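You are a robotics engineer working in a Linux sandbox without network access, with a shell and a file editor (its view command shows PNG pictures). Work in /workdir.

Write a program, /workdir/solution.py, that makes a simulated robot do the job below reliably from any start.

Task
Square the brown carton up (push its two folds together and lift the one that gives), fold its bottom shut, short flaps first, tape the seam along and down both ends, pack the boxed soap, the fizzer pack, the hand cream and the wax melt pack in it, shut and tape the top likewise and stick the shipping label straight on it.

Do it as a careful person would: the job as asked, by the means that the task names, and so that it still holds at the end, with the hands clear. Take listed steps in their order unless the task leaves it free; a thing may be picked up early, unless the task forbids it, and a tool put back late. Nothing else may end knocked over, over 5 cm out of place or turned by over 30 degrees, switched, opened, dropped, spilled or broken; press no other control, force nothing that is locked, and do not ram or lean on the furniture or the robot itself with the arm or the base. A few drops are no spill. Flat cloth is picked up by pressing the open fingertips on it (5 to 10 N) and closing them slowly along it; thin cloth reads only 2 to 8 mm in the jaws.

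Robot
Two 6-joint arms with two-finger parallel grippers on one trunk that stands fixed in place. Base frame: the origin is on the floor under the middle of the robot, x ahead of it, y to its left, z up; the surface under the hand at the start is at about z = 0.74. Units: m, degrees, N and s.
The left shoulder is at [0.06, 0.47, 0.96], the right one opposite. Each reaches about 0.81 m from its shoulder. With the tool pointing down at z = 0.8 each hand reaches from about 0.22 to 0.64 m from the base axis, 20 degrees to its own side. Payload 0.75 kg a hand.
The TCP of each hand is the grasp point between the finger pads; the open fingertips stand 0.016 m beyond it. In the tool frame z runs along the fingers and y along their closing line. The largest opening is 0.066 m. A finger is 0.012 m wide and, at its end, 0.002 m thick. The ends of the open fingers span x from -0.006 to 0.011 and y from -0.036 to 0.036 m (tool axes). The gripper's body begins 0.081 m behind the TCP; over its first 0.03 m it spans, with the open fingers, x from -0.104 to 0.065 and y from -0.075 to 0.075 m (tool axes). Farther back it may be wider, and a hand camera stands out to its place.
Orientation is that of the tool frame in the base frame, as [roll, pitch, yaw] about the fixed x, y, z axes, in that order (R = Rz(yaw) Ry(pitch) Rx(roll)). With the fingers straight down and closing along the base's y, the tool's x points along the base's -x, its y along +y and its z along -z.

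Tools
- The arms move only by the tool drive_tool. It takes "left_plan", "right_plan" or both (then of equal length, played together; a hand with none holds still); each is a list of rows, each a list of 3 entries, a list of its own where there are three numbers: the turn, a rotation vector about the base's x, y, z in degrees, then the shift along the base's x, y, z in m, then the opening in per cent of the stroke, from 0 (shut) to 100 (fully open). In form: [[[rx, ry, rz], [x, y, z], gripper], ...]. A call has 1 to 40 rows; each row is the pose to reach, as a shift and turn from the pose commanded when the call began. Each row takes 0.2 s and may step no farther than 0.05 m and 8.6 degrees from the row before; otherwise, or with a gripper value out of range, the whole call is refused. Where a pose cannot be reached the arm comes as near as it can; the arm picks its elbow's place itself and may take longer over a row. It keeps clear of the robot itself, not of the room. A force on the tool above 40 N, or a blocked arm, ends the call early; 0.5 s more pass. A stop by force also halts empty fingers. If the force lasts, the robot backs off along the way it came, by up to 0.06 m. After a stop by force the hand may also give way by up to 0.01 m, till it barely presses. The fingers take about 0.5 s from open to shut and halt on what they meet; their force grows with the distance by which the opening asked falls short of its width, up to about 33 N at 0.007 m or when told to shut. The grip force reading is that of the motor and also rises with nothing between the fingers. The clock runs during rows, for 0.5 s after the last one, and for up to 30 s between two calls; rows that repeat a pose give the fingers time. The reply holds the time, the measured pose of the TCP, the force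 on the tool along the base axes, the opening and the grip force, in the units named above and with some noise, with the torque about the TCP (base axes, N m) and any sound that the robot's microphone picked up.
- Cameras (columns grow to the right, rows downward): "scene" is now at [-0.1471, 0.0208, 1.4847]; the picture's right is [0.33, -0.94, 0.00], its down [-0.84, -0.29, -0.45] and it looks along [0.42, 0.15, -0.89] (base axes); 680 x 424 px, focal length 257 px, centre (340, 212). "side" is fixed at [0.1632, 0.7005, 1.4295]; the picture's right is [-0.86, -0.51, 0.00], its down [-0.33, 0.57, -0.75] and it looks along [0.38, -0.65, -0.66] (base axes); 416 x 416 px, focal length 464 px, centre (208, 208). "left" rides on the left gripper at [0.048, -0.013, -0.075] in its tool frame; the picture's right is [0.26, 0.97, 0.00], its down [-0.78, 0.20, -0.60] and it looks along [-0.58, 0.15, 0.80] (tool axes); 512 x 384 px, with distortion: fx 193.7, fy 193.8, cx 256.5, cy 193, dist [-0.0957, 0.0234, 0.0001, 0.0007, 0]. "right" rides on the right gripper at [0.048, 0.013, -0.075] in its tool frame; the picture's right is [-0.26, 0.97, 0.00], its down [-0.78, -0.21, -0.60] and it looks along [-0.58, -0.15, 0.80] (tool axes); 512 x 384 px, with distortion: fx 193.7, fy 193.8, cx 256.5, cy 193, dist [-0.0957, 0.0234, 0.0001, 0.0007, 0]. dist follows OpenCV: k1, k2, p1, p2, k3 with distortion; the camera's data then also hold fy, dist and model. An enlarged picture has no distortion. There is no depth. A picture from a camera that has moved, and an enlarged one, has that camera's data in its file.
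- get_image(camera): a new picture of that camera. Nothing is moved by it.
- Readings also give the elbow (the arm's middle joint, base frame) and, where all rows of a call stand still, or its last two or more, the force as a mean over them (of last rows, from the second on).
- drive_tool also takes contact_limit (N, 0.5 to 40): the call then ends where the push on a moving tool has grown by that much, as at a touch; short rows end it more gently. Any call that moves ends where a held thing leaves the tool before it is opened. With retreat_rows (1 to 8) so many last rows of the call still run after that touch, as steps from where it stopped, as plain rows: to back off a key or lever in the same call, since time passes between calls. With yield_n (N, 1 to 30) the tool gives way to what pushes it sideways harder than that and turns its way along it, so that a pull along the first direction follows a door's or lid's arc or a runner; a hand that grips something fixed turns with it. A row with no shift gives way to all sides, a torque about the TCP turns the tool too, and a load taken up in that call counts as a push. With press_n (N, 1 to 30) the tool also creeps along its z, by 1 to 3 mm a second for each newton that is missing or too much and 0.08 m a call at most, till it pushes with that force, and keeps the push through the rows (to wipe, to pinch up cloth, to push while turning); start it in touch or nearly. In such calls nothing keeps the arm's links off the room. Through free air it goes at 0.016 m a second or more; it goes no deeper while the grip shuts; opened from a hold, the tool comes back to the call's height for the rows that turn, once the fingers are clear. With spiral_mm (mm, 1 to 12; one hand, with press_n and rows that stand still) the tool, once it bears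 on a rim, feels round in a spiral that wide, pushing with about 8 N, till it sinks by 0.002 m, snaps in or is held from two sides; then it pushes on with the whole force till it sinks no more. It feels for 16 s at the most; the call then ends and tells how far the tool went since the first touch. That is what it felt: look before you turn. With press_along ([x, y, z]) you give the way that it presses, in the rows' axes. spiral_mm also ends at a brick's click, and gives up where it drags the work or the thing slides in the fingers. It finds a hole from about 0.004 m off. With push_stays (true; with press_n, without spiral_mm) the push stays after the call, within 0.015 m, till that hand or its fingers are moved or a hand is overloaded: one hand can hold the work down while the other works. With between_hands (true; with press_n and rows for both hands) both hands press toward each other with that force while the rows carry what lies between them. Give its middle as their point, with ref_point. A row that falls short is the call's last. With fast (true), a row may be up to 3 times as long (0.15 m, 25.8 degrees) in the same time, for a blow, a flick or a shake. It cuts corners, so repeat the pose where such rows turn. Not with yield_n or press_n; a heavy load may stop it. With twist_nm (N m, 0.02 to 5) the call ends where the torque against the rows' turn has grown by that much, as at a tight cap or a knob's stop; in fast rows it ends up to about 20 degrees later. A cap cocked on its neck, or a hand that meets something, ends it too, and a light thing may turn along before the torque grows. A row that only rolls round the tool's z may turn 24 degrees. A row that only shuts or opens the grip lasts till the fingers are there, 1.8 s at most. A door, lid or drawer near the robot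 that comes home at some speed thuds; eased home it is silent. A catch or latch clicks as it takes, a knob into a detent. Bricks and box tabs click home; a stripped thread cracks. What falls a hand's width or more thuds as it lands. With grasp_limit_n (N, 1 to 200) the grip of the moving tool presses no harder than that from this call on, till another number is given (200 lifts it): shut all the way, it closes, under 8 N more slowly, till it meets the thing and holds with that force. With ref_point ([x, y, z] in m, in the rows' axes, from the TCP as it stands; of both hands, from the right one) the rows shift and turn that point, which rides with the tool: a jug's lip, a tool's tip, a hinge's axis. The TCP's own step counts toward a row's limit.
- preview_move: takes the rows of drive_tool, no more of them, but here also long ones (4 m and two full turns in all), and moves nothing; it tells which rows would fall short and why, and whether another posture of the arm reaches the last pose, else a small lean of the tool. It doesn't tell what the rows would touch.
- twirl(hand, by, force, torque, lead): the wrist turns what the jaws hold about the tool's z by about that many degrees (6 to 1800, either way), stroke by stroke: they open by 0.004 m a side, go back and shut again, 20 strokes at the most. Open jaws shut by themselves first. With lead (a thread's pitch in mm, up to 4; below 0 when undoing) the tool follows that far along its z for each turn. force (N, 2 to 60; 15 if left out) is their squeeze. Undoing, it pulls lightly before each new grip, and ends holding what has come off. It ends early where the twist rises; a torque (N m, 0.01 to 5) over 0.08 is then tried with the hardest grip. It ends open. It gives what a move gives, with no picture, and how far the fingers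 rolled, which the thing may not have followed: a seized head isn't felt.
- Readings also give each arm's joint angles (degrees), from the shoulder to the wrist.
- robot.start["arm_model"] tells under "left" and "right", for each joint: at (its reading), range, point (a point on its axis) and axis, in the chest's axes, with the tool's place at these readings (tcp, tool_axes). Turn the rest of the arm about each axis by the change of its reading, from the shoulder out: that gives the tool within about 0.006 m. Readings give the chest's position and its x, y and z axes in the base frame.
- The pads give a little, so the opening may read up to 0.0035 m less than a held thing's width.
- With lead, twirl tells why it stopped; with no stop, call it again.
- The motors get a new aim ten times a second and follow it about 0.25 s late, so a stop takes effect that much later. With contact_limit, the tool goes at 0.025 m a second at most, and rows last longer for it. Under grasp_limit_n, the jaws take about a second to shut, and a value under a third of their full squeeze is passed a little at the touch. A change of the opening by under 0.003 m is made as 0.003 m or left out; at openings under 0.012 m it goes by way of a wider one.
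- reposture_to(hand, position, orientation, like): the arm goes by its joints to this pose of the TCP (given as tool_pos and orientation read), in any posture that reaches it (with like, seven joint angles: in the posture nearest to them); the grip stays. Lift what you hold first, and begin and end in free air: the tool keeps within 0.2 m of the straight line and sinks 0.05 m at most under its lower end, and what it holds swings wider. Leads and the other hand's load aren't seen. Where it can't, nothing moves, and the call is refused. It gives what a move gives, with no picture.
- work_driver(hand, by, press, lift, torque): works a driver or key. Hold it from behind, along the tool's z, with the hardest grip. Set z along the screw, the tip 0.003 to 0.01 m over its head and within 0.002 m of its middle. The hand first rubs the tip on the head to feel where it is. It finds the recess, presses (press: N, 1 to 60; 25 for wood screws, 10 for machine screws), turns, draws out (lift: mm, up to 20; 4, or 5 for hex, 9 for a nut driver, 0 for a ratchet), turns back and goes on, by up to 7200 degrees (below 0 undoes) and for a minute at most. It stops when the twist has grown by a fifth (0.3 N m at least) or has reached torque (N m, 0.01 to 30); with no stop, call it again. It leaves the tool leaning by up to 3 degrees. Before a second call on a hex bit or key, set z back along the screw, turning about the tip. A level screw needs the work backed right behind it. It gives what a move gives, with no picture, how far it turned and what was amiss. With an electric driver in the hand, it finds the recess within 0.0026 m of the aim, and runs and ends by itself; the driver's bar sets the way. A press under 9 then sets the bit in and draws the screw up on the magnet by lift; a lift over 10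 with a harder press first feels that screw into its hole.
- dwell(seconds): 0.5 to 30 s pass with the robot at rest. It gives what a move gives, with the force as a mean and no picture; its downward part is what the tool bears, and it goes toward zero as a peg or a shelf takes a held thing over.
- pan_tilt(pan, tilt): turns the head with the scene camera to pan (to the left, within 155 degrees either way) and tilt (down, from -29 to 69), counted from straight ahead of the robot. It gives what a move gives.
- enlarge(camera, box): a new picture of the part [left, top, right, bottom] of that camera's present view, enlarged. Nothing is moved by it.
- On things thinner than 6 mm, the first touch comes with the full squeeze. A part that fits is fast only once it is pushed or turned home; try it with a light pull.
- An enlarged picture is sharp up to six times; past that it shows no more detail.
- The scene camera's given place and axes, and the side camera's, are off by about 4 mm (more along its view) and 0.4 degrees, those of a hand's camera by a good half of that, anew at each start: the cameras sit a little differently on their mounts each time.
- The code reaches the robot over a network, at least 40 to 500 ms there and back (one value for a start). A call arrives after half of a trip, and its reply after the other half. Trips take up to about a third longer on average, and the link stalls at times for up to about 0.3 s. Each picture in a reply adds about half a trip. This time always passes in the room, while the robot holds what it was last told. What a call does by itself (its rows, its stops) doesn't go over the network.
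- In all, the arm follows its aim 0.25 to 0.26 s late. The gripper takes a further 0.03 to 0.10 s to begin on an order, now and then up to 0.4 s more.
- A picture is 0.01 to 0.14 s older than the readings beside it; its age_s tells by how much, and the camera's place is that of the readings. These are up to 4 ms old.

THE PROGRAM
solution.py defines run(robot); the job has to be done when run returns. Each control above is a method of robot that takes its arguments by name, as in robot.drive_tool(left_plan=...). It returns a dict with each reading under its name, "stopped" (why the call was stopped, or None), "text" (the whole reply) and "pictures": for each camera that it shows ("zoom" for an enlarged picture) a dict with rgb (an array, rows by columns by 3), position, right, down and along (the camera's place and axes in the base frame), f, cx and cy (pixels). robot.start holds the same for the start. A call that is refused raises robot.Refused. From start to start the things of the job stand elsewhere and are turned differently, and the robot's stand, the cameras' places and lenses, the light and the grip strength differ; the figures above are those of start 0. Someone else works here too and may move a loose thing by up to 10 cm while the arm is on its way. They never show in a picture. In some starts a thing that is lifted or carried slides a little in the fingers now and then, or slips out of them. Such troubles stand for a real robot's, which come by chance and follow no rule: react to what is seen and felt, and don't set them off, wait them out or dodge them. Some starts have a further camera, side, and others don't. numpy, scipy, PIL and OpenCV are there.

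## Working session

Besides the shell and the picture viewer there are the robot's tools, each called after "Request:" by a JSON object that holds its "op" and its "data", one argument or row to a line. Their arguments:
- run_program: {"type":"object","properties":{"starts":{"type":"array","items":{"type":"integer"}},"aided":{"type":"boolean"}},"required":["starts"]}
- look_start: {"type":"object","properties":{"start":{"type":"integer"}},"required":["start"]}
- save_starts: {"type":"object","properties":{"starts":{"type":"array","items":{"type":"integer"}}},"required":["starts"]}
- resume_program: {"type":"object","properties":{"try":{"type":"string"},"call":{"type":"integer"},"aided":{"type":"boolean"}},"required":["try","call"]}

Start 0 reads:
clock: 0.0
left_tool_pos: [0.3723, 0.2958, 1.0275]
left_orientation: [179.5, -1.1, 179.9]
left_force: [0.0, -0.1, -0.1]
left_wrist_torque: [0.02, 0.0, -0.01]
left_grip_width: 0.0661
left_grip_force: 0.0
left_joint angles: [29.1, 0.8, 0.0, 95.3, 0.1, 85.1, 29.0]
left_elbow: [0.116, 0.4389, 1.259]
right_tool_pos: [0.3471, -0.0556, 0.973]
right_orientation: [-178.8, -0.8, -179.6]
right_force: [-0.7, 0.7, 0.4]
right_wrist_torque: [0.02, 0.01, 0.01]
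right_grip_width: 0.0661
right_grip_force: 0.1
right_joint angles: [55.3, 32.0, 0.0, 60.0, 0.0, 89.4, 54.9]
right_elbow: [0.1789, -0.2981, 1.1828]
chest position: [0.0001, 0.0001, 0.9598]
chest axes: [[1.0, 0.0, 0.0], [0.0, 1.0, 0.0], [0.0, 0.0, 1.0]]
head pan, tilt: [19.1, 63.3]
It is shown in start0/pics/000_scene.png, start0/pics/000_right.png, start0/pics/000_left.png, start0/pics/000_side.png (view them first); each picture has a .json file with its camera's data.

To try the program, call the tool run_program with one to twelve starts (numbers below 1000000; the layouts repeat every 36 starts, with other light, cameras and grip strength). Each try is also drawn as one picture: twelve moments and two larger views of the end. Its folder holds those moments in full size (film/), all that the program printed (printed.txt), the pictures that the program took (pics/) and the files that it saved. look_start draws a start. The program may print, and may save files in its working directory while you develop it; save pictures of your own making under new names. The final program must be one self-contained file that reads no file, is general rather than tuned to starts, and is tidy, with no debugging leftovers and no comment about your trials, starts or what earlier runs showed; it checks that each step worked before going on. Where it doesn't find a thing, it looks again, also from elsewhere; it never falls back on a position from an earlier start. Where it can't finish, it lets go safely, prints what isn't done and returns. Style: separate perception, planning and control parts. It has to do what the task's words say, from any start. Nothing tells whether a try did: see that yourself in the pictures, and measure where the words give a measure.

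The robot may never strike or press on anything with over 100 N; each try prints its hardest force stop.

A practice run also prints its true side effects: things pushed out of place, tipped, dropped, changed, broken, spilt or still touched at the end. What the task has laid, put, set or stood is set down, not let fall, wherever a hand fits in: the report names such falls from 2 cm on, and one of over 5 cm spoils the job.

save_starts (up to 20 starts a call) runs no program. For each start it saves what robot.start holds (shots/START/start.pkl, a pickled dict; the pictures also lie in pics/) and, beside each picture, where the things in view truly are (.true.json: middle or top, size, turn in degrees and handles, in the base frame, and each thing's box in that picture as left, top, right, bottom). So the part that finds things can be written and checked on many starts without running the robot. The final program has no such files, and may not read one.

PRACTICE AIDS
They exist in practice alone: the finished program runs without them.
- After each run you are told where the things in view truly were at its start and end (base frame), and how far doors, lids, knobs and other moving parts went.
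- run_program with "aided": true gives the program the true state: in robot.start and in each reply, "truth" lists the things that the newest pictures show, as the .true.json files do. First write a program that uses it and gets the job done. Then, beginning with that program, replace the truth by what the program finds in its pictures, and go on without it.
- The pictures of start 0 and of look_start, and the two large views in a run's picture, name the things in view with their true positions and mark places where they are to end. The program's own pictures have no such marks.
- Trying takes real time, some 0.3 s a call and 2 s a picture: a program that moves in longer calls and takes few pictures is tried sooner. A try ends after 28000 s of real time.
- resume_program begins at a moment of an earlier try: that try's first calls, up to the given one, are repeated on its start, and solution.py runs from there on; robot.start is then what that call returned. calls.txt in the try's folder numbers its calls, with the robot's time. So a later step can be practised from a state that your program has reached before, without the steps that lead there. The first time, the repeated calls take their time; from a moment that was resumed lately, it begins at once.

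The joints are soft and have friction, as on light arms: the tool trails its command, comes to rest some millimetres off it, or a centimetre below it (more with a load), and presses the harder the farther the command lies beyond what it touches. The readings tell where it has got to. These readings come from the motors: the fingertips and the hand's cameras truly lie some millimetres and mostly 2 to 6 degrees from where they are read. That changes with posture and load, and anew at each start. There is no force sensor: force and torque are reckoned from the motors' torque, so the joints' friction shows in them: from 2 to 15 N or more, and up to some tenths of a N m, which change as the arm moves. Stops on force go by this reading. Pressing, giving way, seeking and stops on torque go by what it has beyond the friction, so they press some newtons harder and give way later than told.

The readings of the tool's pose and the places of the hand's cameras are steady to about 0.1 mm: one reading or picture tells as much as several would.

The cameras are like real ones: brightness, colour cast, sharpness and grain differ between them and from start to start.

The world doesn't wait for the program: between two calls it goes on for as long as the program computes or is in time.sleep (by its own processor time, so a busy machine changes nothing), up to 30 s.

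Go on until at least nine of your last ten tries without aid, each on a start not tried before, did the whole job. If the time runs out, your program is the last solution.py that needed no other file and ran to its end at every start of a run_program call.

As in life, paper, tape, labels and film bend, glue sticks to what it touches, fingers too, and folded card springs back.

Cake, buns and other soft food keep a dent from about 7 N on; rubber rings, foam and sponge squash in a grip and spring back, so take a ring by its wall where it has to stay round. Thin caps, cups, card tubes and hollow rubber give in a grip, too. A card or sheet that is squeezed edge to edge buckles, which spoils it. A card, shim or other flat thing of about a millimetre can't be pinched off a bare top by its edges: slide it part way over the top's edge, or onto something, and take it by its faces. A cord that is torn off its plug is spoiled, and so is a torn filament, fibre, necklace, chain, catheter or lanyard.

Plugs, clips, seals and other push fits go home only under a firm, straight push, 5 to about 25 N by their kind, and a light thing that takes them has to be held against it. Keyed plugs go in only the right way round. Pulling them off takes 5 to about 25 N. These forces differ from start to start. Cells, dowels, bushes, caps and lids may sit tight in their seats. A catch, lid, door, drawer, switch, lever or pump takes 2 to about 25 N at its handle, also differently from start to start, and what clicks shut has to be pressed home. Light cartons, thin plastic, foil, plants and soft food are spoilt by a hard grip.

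```bash
cd /workdir; ls -laR . | head -100; nproc; free -g; python3 -V
```

```text
.:
total 16
drwxr-xr-x  4 agent agent 4096 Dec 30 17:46 .
drwxr-xr-x 22 root  root  4096 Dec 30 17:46 ..
drwxr-xr-x  2 agent agent 4096 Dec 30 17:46 pics
drwxr-xr-x  3 agent agent 4096 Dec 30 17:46 start0

./pics:
total 8
drwxr-xr-x 2 agent agent 4096 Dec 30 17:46 .
drwxr-xr-x 4 agent agent 4096 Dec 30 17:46 ..

./start0:
total 12
drwxr-xr-x 3 agent agent 4096 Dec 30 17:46 .
drwxr-xr-x 4 agent agent 4096 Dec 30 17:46 ..
drwxr-xr-x 2 agent agent 4096 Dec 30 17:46 pics

./start0/pics:
total 1352
drwxr-xr-x 2 agent agent   4096 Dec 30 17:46 .
drwxr-xr-x 3 agent agent   4096 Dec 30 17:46 ..
-rw-r--r-- 1 agent agent    276 Jan  1  1970 000_left.json
-rw-r--r-- 1 agent agent 268441 Jan  1  1970 000_left.png
-rw-r--r-- 1 agent agent    278 Jan  1  1970 000_right.json
-rw-r--r-- 1 agent agent 305548 Jan  1  1970 000_right.png
-rw-r--r-- 1 agent agent    199 Jan  1  1970 000_scene.json
-rw-r--r-- 1 agent agent 494082 Jan  1  1970 000_scene.png
-rw-r--r-- 1 agent agent    197 Jan  1  1970 000_side.json
-rw-r--r-- 1 agent agent 286024 Jan  1  1970 000_side.png
2
               total        used        free      shared  buff/cache   available
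Mem:               3           0           3           0           0           3
Swap:              0           0           0
Python 3.13.15
```

View /workdir/start0/pics/000_scene.png

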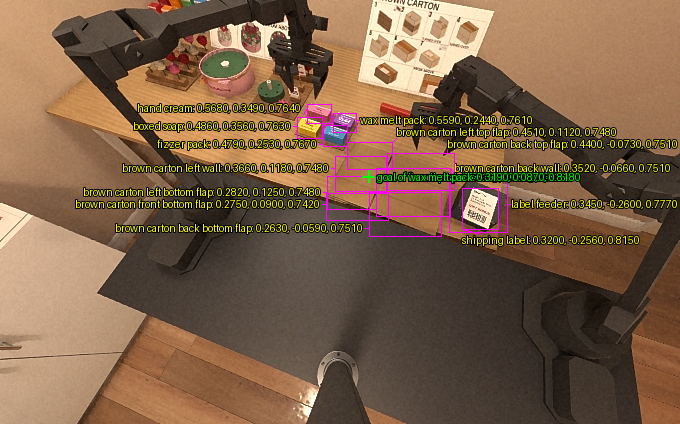

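View /workdir/start0/pics/000_side.png

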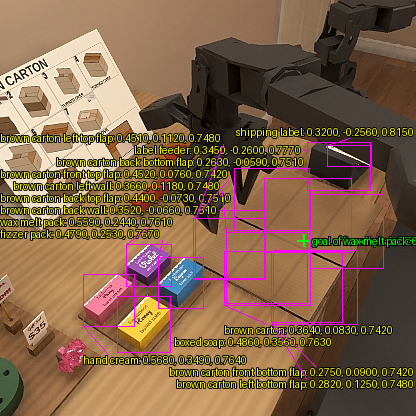

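View /workdir/start0/pics/000_left.png

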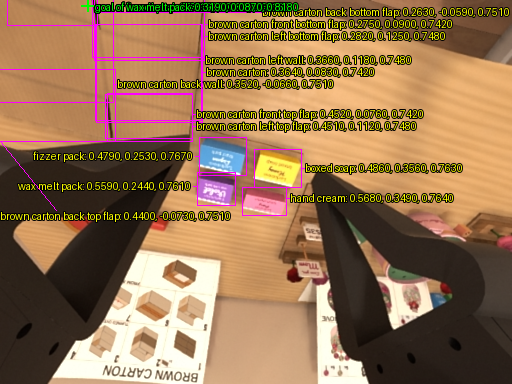

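View /workdir/start0/pics/000_right.png

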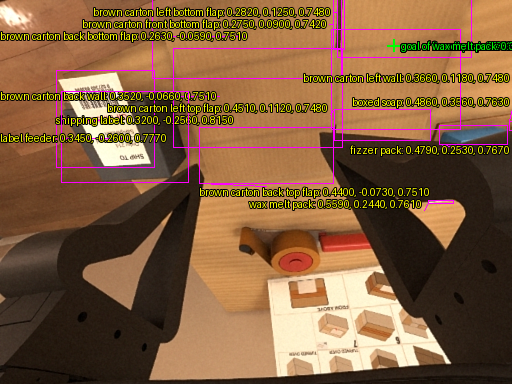

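Request:
{"op": "save_starts", "data": {
  "starts": [0,1,2,3,4,5,6,7,8,9,10,11,12,13,14,15,16,17,18,19]
}}

```text
shots/0: start.pkl, pics/000_scene.true.json, pics/000_right.true.json, pics/000_left.true.json, pics/000_side.true.json
shots/1: start.pkl, pics/000_scene.true.json, pics/000_right.true.json, pics/000_left.true.json, pics/000_side.true.json
shots/2: start.pkl, pics/000_scene.true.json, pics/000_right.true.json, pics/000_left.true.json, pics/000_side.true.json
shots/3: start.pkl, pics/000_scene.true.json, pics/000_right.true.json, pics/000_left.true.json, pics/000_side.true.json
shots/4: start.pkl, pics/000_scene.true.json, pics/000_right.true.json, pics/000_left.true.json, pics/000_side.true.json
shots/5: start.pkl, pics/000_scene.true.json, pics/000_right.true.json, pics/000_left.true.json, pics/000_side.true.json
shots/6: start.pkl, pics/000_scene.true.json, pics/000_right.true.json, pics/000_left.true.json, pics/000_side.true.json
shots/7: start.pkl, pics/000_scene.true.json, pics/000_right.true.json, pics/000_left.true.json, pics/000_side.true.json
shots/8: start.pkl, pics/000_scene.true.json, pics/000_right.true.json, pics/000_left.true.json, pics/000_side.true.json
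shots/9: start.pkl, pics/000_scene.true.json, pics/000_right.true.json, pics/000_left.true.json, pics/000_side.true.json
shots/10: start.pkl, pics/000_scene.true.json, pics/000_right.true.json, pics/000_left.true.json, pics/000_side.true.json
shots/11: start.pkl, pics/000_scene.true.json, pics/000_right.true.json, pics/000_left.true.json, pics/000_side.true.json
shots/12: start.pkl, pics/000_scene.true.json, pics/000_right.true.json, pics/000_left.true.json, pics/000_side.true.json
shots/13: start.pkl, pics/000_scene.true.json, pics/000_right.true.json, pics/000_left.true.json, pics/000_side.true.json
shots/14: start.pkl, pics/000_scene.true.json, pics/000_right.true.json, pics/000_left.true.json, pics/000_side.true.json
shots/15: start.pkl, pics/000_scene.true.json, pics/000_right.true.json, pics/000_left.true.json, pics/000_side.true.json
shots/16: start.pkl, pics/000_scene.true.json, pics/000_right.true.json, pics/000_left.true.json, pics/000_side.true.json
shots/17: start.pkl, pics/000_scene.true.json, pics/000_right.true.json, pics/000_left.true.json, pics/000_side.true.json
shots/18: start.pkl, pics/000_scene.true.json, pics/000_right.true.json, pics/000_left.true.json, pics/000_side.true.json
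shots/19: start.pkl, pics/000_scene.true.json, pics/000_right.true.json, pics/000_left.true.json, pics/000_side.true.json
```

```bash
cd /workdir; cat start0/pics/*.json; ls -R shots | head -40; cat shots/0/pics/*scene.true.json
```

```text
{"position": [0.3261, 0.2827, 1.1025], "right": [-0.2532, 0.9674, 0.0123], "down": [0.7877, 0.1988, 0.5831], "along": [0.5616, 0.1573, -0.8123], "f": 193.7, "cx": 256.5, "cy": 193.0, "fy": 193.8, "dist": [-0.0957, 0.0234, 0.0001, 0.0007, 0], "model": "radial", "age_s": 0.032}{"position": [0.2998, -0.0416, 1.0489], "right": [0.2501, 0.968, -0.0247], "down": [0.7853, -0.1879, 0.5899], "along": [0.5663, -0.1669, -0.8072], "f": 193.7, "cx": 256.5, "cy": 193.0, "fy": 193.8, "dist": [-0.0957, 0.0234, 0.0001, 0.0007, 0], "model": "radial", "age_s": 0.025}{"position": [-0.1471, 0.0208, 1.4847], "right": [0.3278, -0.9448, 0.0], "down": [-0.8439, -0.2928, -0.4495], "along": [0.4246, 0.1473, -0.8933], "f": 257.2, "cx": 340.0, "cy": 212.0, "age_s": 0.023}{"position": [0.1632, 0.7005, 1.4295], "right": [-0.8619, -0.5071, 0.0], "down": [-0.3342, 0.568, -0.7521], "along": [0.3814, -0.6483, -0.659], "f": 464.2, "cx": 208.0, "cy": 208.0, "age_s": 0.058}shots:
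0
1
10
11
12
13
14
15
16
17
18
19
2
3
4
5
6
7
8
9

shots/0:
pics
start.pkl

shots/0/pics:
000_left.json
000_left.png
000_left.true.json
000_right.json
000_right.png
000_right.true.json
000_scene.json
000_scene.png
000_scene.true.json
000_side.json
000_side.png
000_side.true.json

{"time_s": 0.0, "things": [{"name": "brown carton", "centre": [0.364, 0.083, 0.742], "size": [0.22, 0.101, 0.004], "yaw": -95.0, "tilt": 0, "foot_top_z": [0.74, 0.743]}, {"name": "boxed soap", "centre": [0.486, 0.356, 0.763], "size": [0.078, 0.05, 0.03], "yaw": -94.0, "tilt": 0, "foot_top_z": [0.748, 0.778], "box": [297, 117, 322, 138]}, {"name": "brown carton inside", "top": [0.319, 0.087, 0.818], "size": [0.208, 0.138], "yaw": -95.0}, {"name": "fizzer pack", "centre": [0.479, 0.253, 0.767], "size": [0.078, 0.042, 0.038], "yaw": -94.0, "tilt": 0, "foot_top_z": [0.748, 0.786], "box": [323, 125, 347, 146]}, {"name": "hand cream", "centre": [0.568, 0.349, 0.764], "size": [0.085, 0.036, 0.032], "yaw": -94.0, "tilt": 0, "foot_top_z": [0.748, 0.78], "box": [307, 104, 331, 123]}, {"name": "wax melt pack", "centre": [0.559, 0.244, 0.761], "size": [0.07, 0.052, 0.026], "yaw": -94.0, "tilt": 0, "foot_top_z": [0.748, 0.774], "box": [333, 113, 356, 132]}, {"name": "shipping label", "centre": [0.32, -0.256, 0.815], "size": [0.076, 0.114, 0.0], "yaw": -100.0, "tilt": 0, "foot_top_z": [0.814, 0.816], "box": [462, 188, 498, 229]}, {"name": "brown carton back wall", "centre": [0.352, -0.066, 0.751], "moves": "turns", "axis": [-1.0, 0.08, 0.0], "pivot": [0.343, -0.176, 0.749], "now": 178.0, "shut_open": [90.0, 0.0], "box": [376, 168, 450, 216]}, {"name": "brown carton back bottom flap", "centre": [0.263, -0.059, 0.751], "handles": [[0.231, -0.092, 0.751]], "moves": "turns", "axis": [-0.08, -1.0, 0.0], "pivot": [0.301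, -0.062, 0.751], "now": 0.0, "shut_open": [90.0, 0.0], "box": [369, 192, 441, 236]}, {"name": "brown carton back top flap", "centre": [0.44, -0.073, 0.751], "handles": [[0.47, -0.075, 0.751]], "moves": "turns", "axis": [0.08, 1.0, 0.0], "pivot": [0.402, -0.07, 0.751], "now": 0.0, "shut_open": [90.0, 0.0], "box": [387, 153, 454, 190]}, {"name": "label feeder", "centre": [0.345, -0.26, 0.777], "size": [0.12, 0.118, 0.075], "yaw": -100.0, "tilt": 0, "foot_top_z": [0.74, 0.815], "box": [449, 179, 507, 232]}, {"name": "brown carton front bottom flap", "centre": [0.275, 0.09, 0.742], "handles": [[0.248, 0.128, 0.742]], "moves": "turns", "axis": [0.08, 1.0, 0.0], "pivot": [0.313, 0.087, 0.742], "now": 0.0, "shut_open": [90.0, 0.0], "box": [326, 193, 388, 220]}, {"name": "brown carton left wall", "centre": [0.366, 0.118, 0.748], "moves": "turns", "axis": [-1.0, 0.08, 0.0], "pivot": [0.36, 0.044, 0.749], "now": 2.0, "shut_open": [90.0, 0.0], "box": [335, 156, 386, 191]}, {"name": "brown carton front top flap", "centre": [0.452, 0.076, 0.742], "handles": [[0.482, 0.074, 0.742]], "moves": "turns", "axis": [-0.08, -1.0, 0.0], "pivot": [0.414, 0.079, 0.742], "now": 0.0, "shut_open": [90.0, 0.0]}, {"name": "brown carton left bottom flap", "centre": [0.282, 0.125, 0.748], "handles": [[0.25, 0.103, 0.749]], "moves": "turns", "axis": [-0.08, -1.0, 0.03], "pivot": [0.32, 0.122, 0.748], "now": 0.0, "shut_open": [90.0, 0.0], "box": [327, 176, 376, 209]}, {"name": "brown carton left top flap", "centre": [0.451, 0.112, 0.748], "handles": [[0.481, 0.109, 0.748]], "moves": "turns", "axis": [0.08, 1.0, -0.03], "pivot": [0.413, 0.115, 0.748], "now": 0.0, "shut_open": [90.0, 0.0], "box": [347, 142, 392, 169]}]}
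```

```bash
cd /workdir; python3 -c "
import json,pickle,glob
d={}
for f in glob.glob('shots/0/pics/*.true.json'):
    for t in json.load(open(f))['things']:
        t.pop('box',None); d[t['name']]=t
for k in d:
  if 'flap' not in k and 'wall' not in k and 'pack' not in k: print(d[k])
print(list(d))
s=pickle.load(open('shots/0/start.pkl','rb'))
for k,v in s.items():
    if k!='pictures': print(k,v)
"
python3 -c "
from PIL import Image
ims=[Image.open(f'/workdir/shots/{i}/pics/000_scene.png').crop((170,0,600,270)) for i in range(12)]
W=Image.new('RGB',(430*4,270*3))
for i,m in enumerate(ims): W.paste(m,(430*(i%4),270*(i//4)))
W.save('/tmp/a.png')
"; pip list 2>/dev/null
```

```text
{'name': 'brown carton', 'centre': [0.364, 0.083, 0.742], 'size': [0.22, 0.101, 0.004], 'yaw': -95.0, 'tilt': 0, 'foot_top_z': [0.74, 0.743]}
{'name': 'boxed soap', 'centre': [0.486, 0.356, 0.763], 'size': [0.078, 0.05, 0.03], 'yaw': -94.0, 'tilt': 0, 'foot_top_z': [0.748, 0.778]}
{'name': 'brown carton inside', 'top': [0.319, 0.087, 0.818], 'size': [0.208, 0.138], 'yaw': -95.0}
{'name': 'hand cream', 'centre': [0.568, 0.349, 0.764], 'size': [0.085, 0.036, 0.032], 'yaw': -94.0, 'tilt': 0, 'foot_top_z': [0.748, 0.78]}
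{'name': 'shipping label', 'centre': [0.32, -0.256, 0.815], 'size': [0.076, 0.114, 0.0], 'yaw': -100.0, 'tilt': 0, 'foot_top_z': [0.814, 0.816]}
{'name': 'label feeder', 'centre': [0.345, -0.26, 0.777], 'size': [0.12, 0.118, 0.075], 'yaw': -100.0, 'tilt': 0, 'foot_top_z': [0.74, 0.815]}
['brown carton', 'boxed soap', 'brown carton inside', 'fizzer pack', 'hand cream', 'wax melt pack', 'shipping label', 'brown carton back wall', 'brown carton back bottom flap', 'brown carton back top flap', 'label feeder', 'brown carton front bottom flap', 'brown carton left wall', 'brown carton front top flap', 'brown carton left bottom flap', 'brown carton left top flap']
stopped None
text clock: 0.0
left_tool_pos: [0.3723, 0.2958, 1.0275]
left_orientation: [179.5, -1.1, 179.9]
left_force: [0.0, -0.1, -0.1]
left_wrist_torque: [0.02, 0.0, -0.01]
left_grip_width: 0.0661
left_grip_force: 0.0
left_joint angles: [29.1, 0.8, 0.0, 95.3, 0.1, 85.1, 29.0]
left_elbow: [0.116, 0.4389, 1.259]
right_tool_pos: [0.3471, -0.0556, 0.973]
right_orientation: [-178.8, -0.8, -179.6]
right_force: [-0.7, 0.7, 0.4]
right_wrist_torque: [0.02, 0.01, 0.01]
right_grip_width: 0.0661
right_grip_force: 0.1
right_joint angles: [55.3, 32.0, 0.0, 60.0, 0.0, 89.4, 54.9]
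right_elbow: [0.1789, -0.2981, 1.1828]
chest position: [0.0001, 0.0001, 0.9598]
chest axes: [[1.0, 0.0, 0.0], [0.0, 1.0, 0.0], [0.0, 0.0, 1.0]]
head pan, tilt: [19.1, 63.3]
clock 0.0
left_tool_pos [0.3723, 0.2958, 1.0275]
left_orientation [179.5, -1.1, 179.9]
left_force [0.0, -0.1, -0.1]
left_wrist_torque [0.02, 0.0, -0.01]
left_grip_width 0.0661
left_grip_force 0.0
left_joint angles [29.1, 0.8, 0.0, 95.3, 0.1, 85.1, 29.0]
left_elbow [0.116, 0.4389, 1.259]
right_tool_pos [0.3471, -0.0556, 0.973]
right_orientation [-178.8, -0.8, -179.6]
right_force [-0.7, 0.7, 0.4]
right_wrist_torque [0.02, 0.01, 0.01]
right_grip_width 0.0661
right_grip_force 0.1
right_joint angles [55.3, 32.0, 0.0, 60.0, 0.0, 89.4, 54.9]
right_elbow [0.1789, -0.2981, 1.1828]
chest position [0.0001, 0.0001, 0.9598]
chest axes [[1.0, 0.0, 0.0], [0.0, 1.0, 0.0], [0.0, 0.0, 1.0]]
head pan, tilt [19.1, 63.3]
arm_model {'left': {'at': [29.14, 0.77, 0.0, 95.35, 0.07, 85.12, 28.96], 'range': [[-175.0, 175.0], [-104.0, 70.0], [0.0, 0.0], [2.0, 178.0], [-175.0, 175.0], [-105.0, 126.0], [-175.0, 175.0]], 'point': [[0.06, 0.47, -0.048], [0.06, 0.47, 0.0], [0.06, 0.47, 0.0], [0.1155, 0.439, 0.2992], [0.2892, 0.3422, 0.2779], [0.3761, 0.2938, 0.2672], [0.374, 0.2948, 0.1625]], 'axis': [[0.0, 0.0, -1.0], [0.487, 0.8734, 0.0], [0.0, 0.0, 0.0], [0.487, 0.8734, 0.0], [-0.8684, 0.4842, 0.1065], [0.4869, 0.8735, -0.0012], [0.0195, -0.0095, 0.9998]], 'slides': [False, False, False, False, False, False, False], 'tcp': [0.3722, 0.2957, 0.0675], 'tool_axes': [[-0.9998, 0.0022, 0.0187], [0.0023, 1.0, 0.0094], [-0.0187, 0.0095, -0.9998]]}, 'right': {'at': [55.29, 31.97, 0.0, 60.03, 0.02, 89.44, 54.89], 'range': [[-175.0, 175.0], [-104.0, 70.0], [0.0, 0.0], [2.0, 178.0], [-175.0, 175.0], [-105.0, 126.0], [-175.0, 175.0]], 'point':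 [[0.06, -0.47, -0.0481], [0.06, -0.47, 0.0], [0.06, -0.47, 0.0], [0.1792, -0.2979, 0.223], [0.293, -0.1336, 0.216], [0.3499, -0.0514, 0.2125], [0.3484, -0.0535, 0.1078]], 'axis': [[0.0, 0.0, 1.0], [-0.8221, 0.5694, 0.0], [0.0, 0.0, 0.0], [-0.8221, 0.5694, 0.0], [0.569, 0.8216, -0.0348], [-0.8221, 0.5694, 0.0003], [-0.0145, -0.0203, -0.9997]], 'slides': [False, False, False, False, False, False, False], 'tcp': [0.3471, -0.0555, 0.0129], 'tool_axes': [[-0.9999, -0.0062, 0.0138], [-0.0065, 0.9998, -0.0202], [-0.0137, -0.0203, -0.9997]]}}
```

View /tmp/a.png

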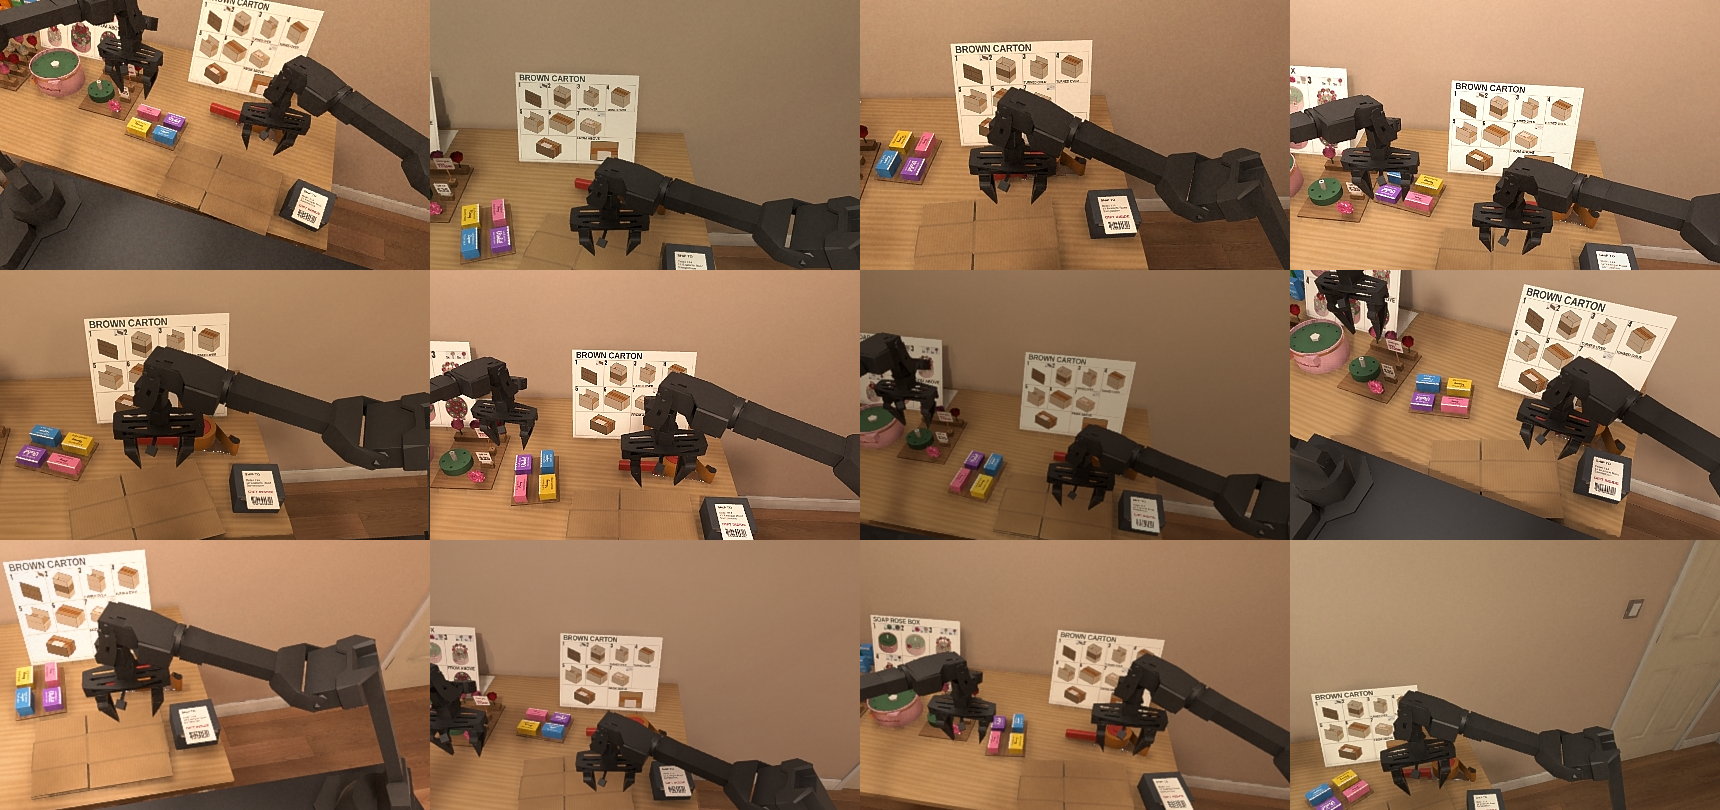

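```bash
cd /workdir; python3 -c "
import json,pickle,glob
names=set()
for i in range(20):
  d={}
  for f in glob.glob(f'shots/{i}/pics/*.true.json'):
    for t in json.load(open(f))['things']:
        t.pop('box',None); d[t['name']]=t
  names|=set(d)
  s=pickle.load(open(f'shots/{i}/start.pkl','rb'))
  def g(n): 
    t=d.get(n); return (t['centre'][:2],t['yaw']) if t else None
  print(i,g('brown carton'),d['brown carton']['size'],d['brown carton']['foot_top_z'][0],'feed',g('label feeder'),'soap',g('boxed soap'),'wax',g('wax melt pack'), s['chest position'][2], s['pictures']['scene']['position'])
print(names)
"
python3 -c "import numpy,scipy,cv2,PIL;print(numpy.__version__,scipy.__version__,cv2.__version__,PIL.__version__)"; python3 -c "import matplotlib" ; python3 -c "import mujoco"; which gcc g++
```

```text
0 ([0.364, 0.083], -95.0) [0.22, 0.101, 0.004] 0.74 feed ([0.345, -0.26], -100.0) soap ([0.486, 0.356], -94.0) wax ([0.559, 0.244], -94.0) 0.9598 [-0.1471  0.0208  1.4847]
1 ([0.422, 0.118], -104.0) [0.22, 0.101, 0.004] 0.74 feed ([0.349, -0.208], -94.0) soap ([0.525, 0.412], -163.0) wax ([0.446, 0.305], -163.0) 0.96 [-0.1269  0.0029  1.5048]
2 ([0.343, 0.183], -87.0) [0.22, 0.101, 0.004] 0.74 feed None soap ([0.705, 0.406], 171.0) wax ([0.587, 0.344], 171.0) 0.96 [-1.3200e-01 -6.0000e-04  1.4973e+00]
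3 ([0.353, 0.015], -90.0) [0.22, 0.101, 0.004] 0.74 feed None soap ([0.638, 0.198], 77.0) wax ([0.583, 0.319], 77.0) 0.9599 [-0.1281  0.0088  1.5035]
4 ([0.329, 0.101], -79.0) [0.22, 0.101, 0.004] 0.74 feed None soap ([0.576, 0.211], 70.0) wax ([0.538, 0.339], 70.0) 0.9602 [-0.132  -0.0055  1.4974]
5 ([0.353, 0.015], -90.0) [0.22, 0.101, 0.004] 0.74 feed None soap ([0.474, 0.202], 9.0) wax ([0.567, 0.297], 9.0) 0.9599 [-0.1289  0.0036  1.5017]
6 ([0.403, 0.115], -90.0) [0.22, 0.101, 0.004] 0.74 feed ([0.409, -0.225], -90.0) soap ([0.429, 0.302], -7.0) wax ([0.544, 0.369], -7.0) 0.96 [-0.1308  0.0157  1.5012]
7 ([0.262, 0.183], -69.0) [0.22, 0.101, 0.004] 0.74 feed ([0.384, -0.163], -85.0) soap ([0.562, 0.334], 104.0) wax ([0.458, 0.418], 104.0) 0.96 [-0.1462  0.0262  1.4874]
8 ([0.403, 0.165], -90.0) [0.22, 0.101, 0.004] 0.74 feed ([0.409, -0.175], -90.0) soap ([0.698, 0.306], -177.0) wax ([0.595, 0.22], -177.0) 0.9599 [-0.1371 -0.0123  1.4924]
9 ([0.416, 0.23], -79.0) [0.22, 0.101, 0.004] 0.74 feed ([0.446, -0.161], -83.0) soap ([0.674, 0.38], -98.0) wax ([0.739, 0.263], -98.0) 0.9598 [-0.1271  0.0082  1.505 ]
10 ([0.399, 0.033], -85.0) [0.22, 0.101, 0.004] 0.74 feed ([0.42, -0.319], -77.0) soap ([0.571, 0.188], 7.0) wax ([0.668, 0.28], 7.0) 0.9599 [-0.1283  0.0133  1.5043]
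11 ([0.413, 0.078], -84.0) [0.22, 0.101, 0.004] 0.74 feed ([0.386, -0.272], -103.0) soap ([0.683, 0.194], 121.0) wax ([0.56, 0.245], 121.0) 0.9601 [-0.1247 -0.0246  1.5153]
2.3.5 1.16.1 4.12.0 12.3.0Traceback (most recent call last):
  File "<string>", line 13, in <module>
    print(i,g('brown carton'),d['brown carton']['size'],d['brown carton']['foot_top_z'][0],'feed',g('label feeder'),'soap',g('boxed soap'),'wax',g('wax melt pack'), s['chest position'][2], s['pictures']['scene']['position'])
                              ~^^^^^^^^^^^^^^^^
KeyError: 'brown carton'
Traceback (most recent call last):
  File "<string>", line 1, in <module>
    import matplotlib
ModuleNotFoundError: No module named 'matplotlib'
which: no gcc in (/usr/local/sbin:/usr/local/bin:/usr/sbin:/usr/bin:/sbin:/bin)
which: no g++ in (/usr/local/sbin:/usr/local/bin:/usr/sbin:/usr/bin:/sbin:/bin)
```

```bash
cd /workdir; cat > solution.py <<'EOF'
import numpy as np, json
from PIL import Image
def run(robot):
    def save(r,name):
        for k,p in r['pictures'].items():
            Image.fromarray(p['rgb']).save(f'{name}_{k}.png')
    n=10
    L=[[[0,0,0],[-0.0,0.3*(i+1)/n,0.1*(i+1)/n],100] for i in range(n)]
    R=[[[0,0,0],[0.0,-0.40*(i+1)/n,0.15*(i+1)/n],100] for i in range(n)]
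    r=robot.drive_tool(left_plan=L,right_plan=R)
    print(r['text']); print(list(r.keys()), list(r['pictures'].keys()))
    r=robot.pan_tilt(pan=0,tilt=45)
    print(r['text']); print(list(r['pictures'].keys()))
    r=robot.get_image(camera='scene')
    print(r['text'], list(r.keys()))
    p=r['pictures']['scene']
    print({k:v for k,v in p.items() if k!='rgb'})
    print(json.dumps(r.get('truth')))
    def proj(P):
        d=np.array(P)-p['position']
        return p['cx']+p['f']*d@p['right']/(d@p['along']), p['cy']+p['f']*d@p['down']/(d@p['along'])
    for P,w in [((0.85,0.0,0.9),75),((0.85,0.08,0.95),35),((0.85,-0.08,0.95),35),((0.85,0.0,0.8),40),((0.62,-0.08,0.76),45),((0.35,-0.26,0.8),35),((0.35,0.02,0.74),75),((0.52,0.3,0.76),45)]:
        u,v=proj(P)
        r=robot.enlarge(camera='scene',box=[int(u-w),int(v-w*.75),int(u+w),int(v+w*.75)])
        print({k:v for k,v in r['pictures']['zoom'].items() if k!='rgb'}, r['pictures']['zoom']['rgb'].shape, r['clock'] if 'clock' in r else None)
EOF
```

```text
(no output)
```

Request:
{"op": "run_program", "data": {
  "starts": [0],
  "aided": true
}}

```text
start 0: the program ran to its end; ended at 5 s after 11 calls; force stops 0; side effects: none; picture: runs/002_start0/film.png
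truly, at the start (base frame, m): brown carton middle [0.364, 0.083, 0.742], turned -95.0 degrees; boxed soap middle [0.486, 0.356, 0.763], turned -94.0 degrees; brown carton inside top [0.319, 0.087, 0.818], turned -95.0 degrees; fizzer pack middle [0.479, 0.253, 0.767], turned -94.0 degrees; hand cream middle [0.568, 0.349, 0.764], turned -94.0 degrees; wax melt pack middle [0.559, 0.244, 0.761], turned -94.0 degrees; shipping label middle [0.32, -0.256, 0.815], turned -100.0 degrees; brown carton back wall middle [0.352, -0.066, 0.751], turned to 178.0 degrees (shut 90.0, open 0.0); brown carton back bottom flap middle [0.263, -0.059, 0.751], turned to 0.0 degrees (shut 90.0, open 0.0); brown carton back top flap middle [0.44, -0.073, 0.751], turned to 0.0 degrees (shut 90.0, open 0.0); label feeder middle [0.345, -0.26, 0.777], turned -100.0 degrees; brown carton front bottom flap middle [0.275, 0.09, 0.742], turned to 0.0 degrees (shut 90.0, open 0.0); brown carton left wall middle [0.366, 0.118, 0.748], turned to 2.0 degrees (shut 90.0, open 0.0); brown carton front top flap middle [0.452, 0.076, 0.742], turned to 0.0 degrees (shut 90.0, open 0.0); brown carton left bottom flap middle [0.282, 0.125, 0.748], turned to 0.0 degrees (shut 90.0, open 0.0); brown carton left top flap middle [0.451, 0.112, 0.748], turned to 0.0 degrees (shut 90.0, open 0.0)
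truly, at the end (base frame, m): brown carton middle [0.364, 0.083, 0.742], turned -95.0 degrees; boxed soap middle [0.486, 0.356, 0.763], turned -94.0 degrees; brown carton inside top [0.319, 0.087, 0.818], turned -95.0 degrees; fizzer pack middle [0.479, 0.253, 0.767], turned -94.0 degrees; hand cream middle [0.568, 0.349, 0.764], turned -94.0 degrees; wax melt pack middle [0.559, 0.244, 0.761], turned -94.0 degrees; shipping label middle [0.32, -0.256, 0.815], turned -100.0 degrees; pink rosette middle [0.538, 0.474, 0.786], turned -90.0 degrees; label feeder middle [0.345, -0.26, 0.777], turned -100.0 degrees; hat box price card middle [0.612, 0.47, 0.783], turned -90.0 degrees; green foam riser middle [0.618, 0.577, 0.777], turned -90.0 degrees; greeting card pick middle [0.678, 0.472, 0.805], turned -90.0 degrees
truly, parts that move: brown carton back wall turns from 90 (shut) to 0 (open) degrees: 178 at the start, 178 to 178 on the way, 178 at the end; brown carton back bottom flap turns from 90 (shut) to 0 (open) degrees: 0 at the start, 0 to 0 on the way, 0 at the end; brown carton back top flap turns from 90 (shut) to 0 (open) degrees: 0 at the start, 0 to 0 on the way, 0 at the end; brown carton front bottom flap turns from 90 (shut) to 0 (open) degrees: 0 at the start, 0 to 0 on the way, 0 at the end; brown carton left wall turns from 90 (shut) to 0 (open) degrees: 2 at the start, 2 to 2 on the way, 2 at the end; brown carton front top flap turns from 90 (shut) to 0 (open) degrees: 0 at the start, 0 to 0 on the way, 0 at the end; brown carton left bottom flap turns from 90 (shut) to 0 (open) degrees: 0 at the start, 0 to 0 on the way, 0 at the end; brown carton left top flap turns from 90 (shut) to 0 (open) degrees: 0 at the start, 0 to 0 on the way, 0 at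 the end
 -90.0, "tilt": 2, "foot_top_z": [0.748, 0.818]}, {"name": "green foam riser", "centre": [0.618, 0.577, 0.777], "size": [0.103, 0.104, 0.058], "yaw": -90.0, "tilt": 0, "foot_top_z": [0.748, 0.806]}, {"name": "greeting card pick", "centre": [0.678, 0.472, 0.805], "size": [0.056, 0.004, 0.115], "yaw": -90.0, "tilt": 2, "foot_top_z": [0.747, 0.864]}]
{'position': array([-1.2480e-01, -1.0000e-04,  1.5081e+00]), 'right': array([-0.0013, -1.    ,  0.    ]), 'down': array([-0.7077,  0.0009, -0.7065]), 'along': array([ 0.7065, -0.0009, -0.7077]), 'f': 964.9, 'cx': 343.8, 'cy': 439.0, 'age_s': 0.049} (424, 680, 3) None
{'position': array([-1.2480e-01, -1.0000e-04,  1.5081e+00]), 'right': array([-0.0013, -1.    ,  0.    ]), 'down': array([-0.7077,  0.0009, -0.7065]), 'along': array([ 0.7065, -0.0009, -0.7077]), 'f': 2057.3, 'cx': 500.0, 'cy': 776.0, 'age_s': 0.022} (424, 680, 3) None
{'position': array([-1.2480e-01, -1.0000e-04,  1.5081e+00]), 'right': array([-0.0013, -1.    ,  0.    ]), 'down': array([-0.7077,  0.0009, -0.7065]), 'along': array([ 0.7065, -0.0009, -0.7077]), 'f': 2057.3, 'cx': 196.0, 'cy': 776.0, 'age_s': 0.028} (424, 680, 3) None
{'position': array([-1.2480e-01, -1.0000e-04,  1.5081e+00]), 'right': array([-0.0013, -1.    ,  0.    ]), 'down': array([-0.7077,  0.0009, -0.7065]), 'along': array([ 0.7065, -0.0009, -0.7077]), 'f': 1817.2, 'cx': 347.1, 'cy': 508.8, 'age_s': 0.024} (424, 680, 3) None
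{'position': array([-1.2480e-01, -1.0000e-04,  1.5081e+00]), 'right': array([-0.0013, -1.    ,  0.    ]), 'down': array([-0.7077,  0.0009, -0.7065]), 'along': array([ 0.7065, -0.0009, -0.7077]), 'f': 1603.5, 'cx': 221.5, 'cy': 212.0, 'age_s': 0.02} (424, 680, 3) None
{'position': array([-1.2480e-01, -1.0000e-04,  1.5081e+00]), 'right': array([-0.0013, -1.    ,  0.    ]), 'down': array([-0.7077,  0.0009, -0.7065]), 'along': array([ 0.7065, -0.0009, -0.7077]), 'f': 2096.8, 'cx': -304.2, 'cy': -195.7, 'age_s': 0.036} (424, 680, 3) None
{'position': array([-1.2480e-01, -1.0000e-04,  1.5081e+00]), 'right': array([-0.0013, -1.    ,  0.    ]), 'down': array([-0.7077,  0.0009, -0.7065]), 'along': array([ 0.7065, -0.0009, -0.7077]), 'f': 973.5, 'cx': 366.5, 'cy': -15.1, 'age_s': 0.032} (424, 680, 3) None
{'position': array([-1.2480e-01, -1.0000e-04,  1.5081e+00]), 'right': array([-0.0013, -1.    ,  0.    ]), 'down': array([-0.7077,  0.0009, -0.7065]), 'along': array([ 0.7065, -0.0009, -0.7077]), 'f': 1627.4, 'cx': 839.9, 'cy': 94.9, 'age_s': 0.038} (424, 680, 3) None
```

```bash
cd /workdir; ls -R runs/002_start0 | head -60; head -c 2500 runs/002_start0/printed.txt; cat runs/002_start0/calls.txt
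```

```text
runs/002_start0:
calls.txt
film
film.png
pics
printed.txt
solution.py

runs/002_start0/film:
00_0s.png
01_0s.png
02_0s.png
03_4s.png
04_4s.png
05_4s.png
06_4s.png
07_4s.png
08_4s.png
09_5s.png
10_5s.png
11_5s.png

runs/002_start0/pics:
000_left.json
000_left.png
000_right.json
000_right.png
000_scene.json
000_scene.png
000_side.json
000_side.png
003_scene.json
003_scene.png
004_zoom.json
004_zoom.png
005_zoom.json
005_zoom.png
006_zoom.json
006_zoom.png
007_zoom.json
007_zoom.png
008_zoom.json
008_zoom.png
009_zoom.json
009_zoom.png
010_zoom.json
010_zoom.png
011_zoom.json
011_zoom.png
clock: 2.6
left_tool_pos: [0.3707, 0.5953, 1.1258]
left_orientation: [-179.6, -1.3, -180.0]
left_force: [-4.6, -1.9, -2.7]
left_wrist_torque: [0.04, -0.03, 0.04]
left_grip_width: 0.0661
left_grip_force: 0.0
left_joint angles: [-21.9, -2.5, 0.0, 80.4, -0.1, 103.6, -22.0]
left_elbow: [0.1031, 0.487, 1.2619]
right_tool_pos: [0.3503, -0.4535, 1.1278]
right_orientation: [-179.9, -1.9, -179.9]
right_force: [-0.3, 0.3, -2.4]
right_wrist_torque: [0.02, -0.05, -0.09]
right_grip_width: 0.0661
right_grip_force: 0.1
right_joint angles: [3.3, -10.5, 0.0, 88.7, 0.0, 103.8, 3.1]
right_elbow: [0.0641, -0.47, 1.266]
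left joints allow a turn about the tool's z of: [150.0, -190.0]
right joints allow a turn about the tool's z of: [170.0, -170.0]
chest position: [0.0001, 0.0001, 0.9598]
chest axes: [[1.0, 0.0, 0.0], [0.0, 1.0, 0.0], [0.0, 0.0, 1.0]]
head pan, tilt: [19.1, 63.3]
['stopped', 'text', 'clock', 'left_tool_pos', 'left_orientation', 'left_force', 'left_wrist_torque', 'left_grip_width', 'left_grip_force', 'left_joint angles', 'left_elbow', 'right_tool_pos', 'right_orientation', 'right_force', 'right_wrist_torque', 'right_grip_width', 'right_grip_force', 'right_joint angles', 'right_elbow', "left joints allow a turn about the tool's z of", "right joints allow a turn about the tool's z of", 'chest position', 'chest axes', 'head pan, tilt', 'truth', 'pictures'] []
clock: 3.9
left_tool_pos: [0.3714, 0.5955, 1.1264]
left_orientation: [-179.6, -1.3, 179.9]
left_force: [-3.1, -2.1, -2.6]
left_wrist_torque: [0.03, -0.04, 0.04]
left_grip_width: 0.0661
left_grip_force: 0.1
left_joint angles: [-21.9, -2.3, 0.0, 80.0, -0.1, 103.7, -22.1]
left_elbow: [0.1041, 0.4881, 1.2619]
right_tool_pos: [0.3501, -0.4535, 1.1285]
right_orientation: [-179.9, -1.9, -179.6]
right_force: [-0.5, 1.0, -2.6]
right_wrist_torque: [-0.03, -0.04, -0.02]
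right_grip_width: 0.0661
right_grip_force: 0.1
right_joint angles: [3.3, -10.6, 0.0, 88.6, 0.0, 103.9, 2.8]
right_elbow: [0.0641, -0.47, 1.266]
chest position: [0.0001, 0.0001, 0.9598]
chest axes: [[1.0, 0.0, 0.0], [0.0, 1.0, 0.0], [0.0, 0.0, 1.0]]
head pan, tilt: [-0.1, 45.1]
[]
taken ['stopped', 'text', 'taken', 'truth', 'pictures']
{'position': array([-1.248e-01, -1.000e-04,  1.508e+00]), 'right': array([-0.0013, -1.    ,  0.    ]), 'down': array([-0.7078,  0.0009, -0.7065]), 'along': array([ 0.7065, -0.0009, -0.7078]), 'f': 257.2, 'cx': 340.0, 'cy': 212.0, 'age_s': 0.043}
[{"name": "brown carton", "centre": [0.364, 0.083, 0.742], "size": [0.22, 0.101, 1 2.6 s drive_tool
2 3.9 s pan_tilt
3 4.0 s get_image
4 4.1 s enlarge
5 4.2 s enlarge
6 4.4 s enlarge
7 4.5 s enlarge
8 4.7 s enlarge
9 4.8 s enlarge
10 4.9 s enlarge
11 5.1 s enlarge
```

```bash
cd /workdir; cat > m.py <<'EOF'
#!/usr/bin/env python3
"""montage: m.py out cols scale files..."""
import sys
from PIL import Image, ImageDraw
out,cols,sc=sys.argv[1],int(sys.argv[2]),float(sys.argv[3])
fs=sys.argv[4:]
ims=[Image.open(f).convert('RGB') for f in fs]
ims=[m.resize((int(m.width*sc),int(m.height*sc)),Image.LANCZOS) for m in ims]
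w=max(m.width for m in ims);h=max(m.height for m in ims)
rows=(len(ims)+cols-1)//cols
W=Image.new('RGB',(w*cols,h*rows))
for i,m in enumerate(ims):
    d=ImageDraw.Draw(m); t=fs[i].split('/')[-1][:-4]
    d.rectangle((0,0,6*len(t)+4,11),fill=(0,0,0)); d.text((2,0),t,fill=(255,255,0))
    W.paste(m,(w*(i%cols),h*(i//cols)))
W.save(out)
EOF
python3 m.py /tmp/a.png 2 1 runs/002_start0/pics/00[4-7]_zoom.png; python3 m.py /tmp/b.png 2 1 runs/002_start0/pics/00[89]_zoom.png runs/002_start0/pics/01[01]_zoom.png
```

```text
(no output)
```

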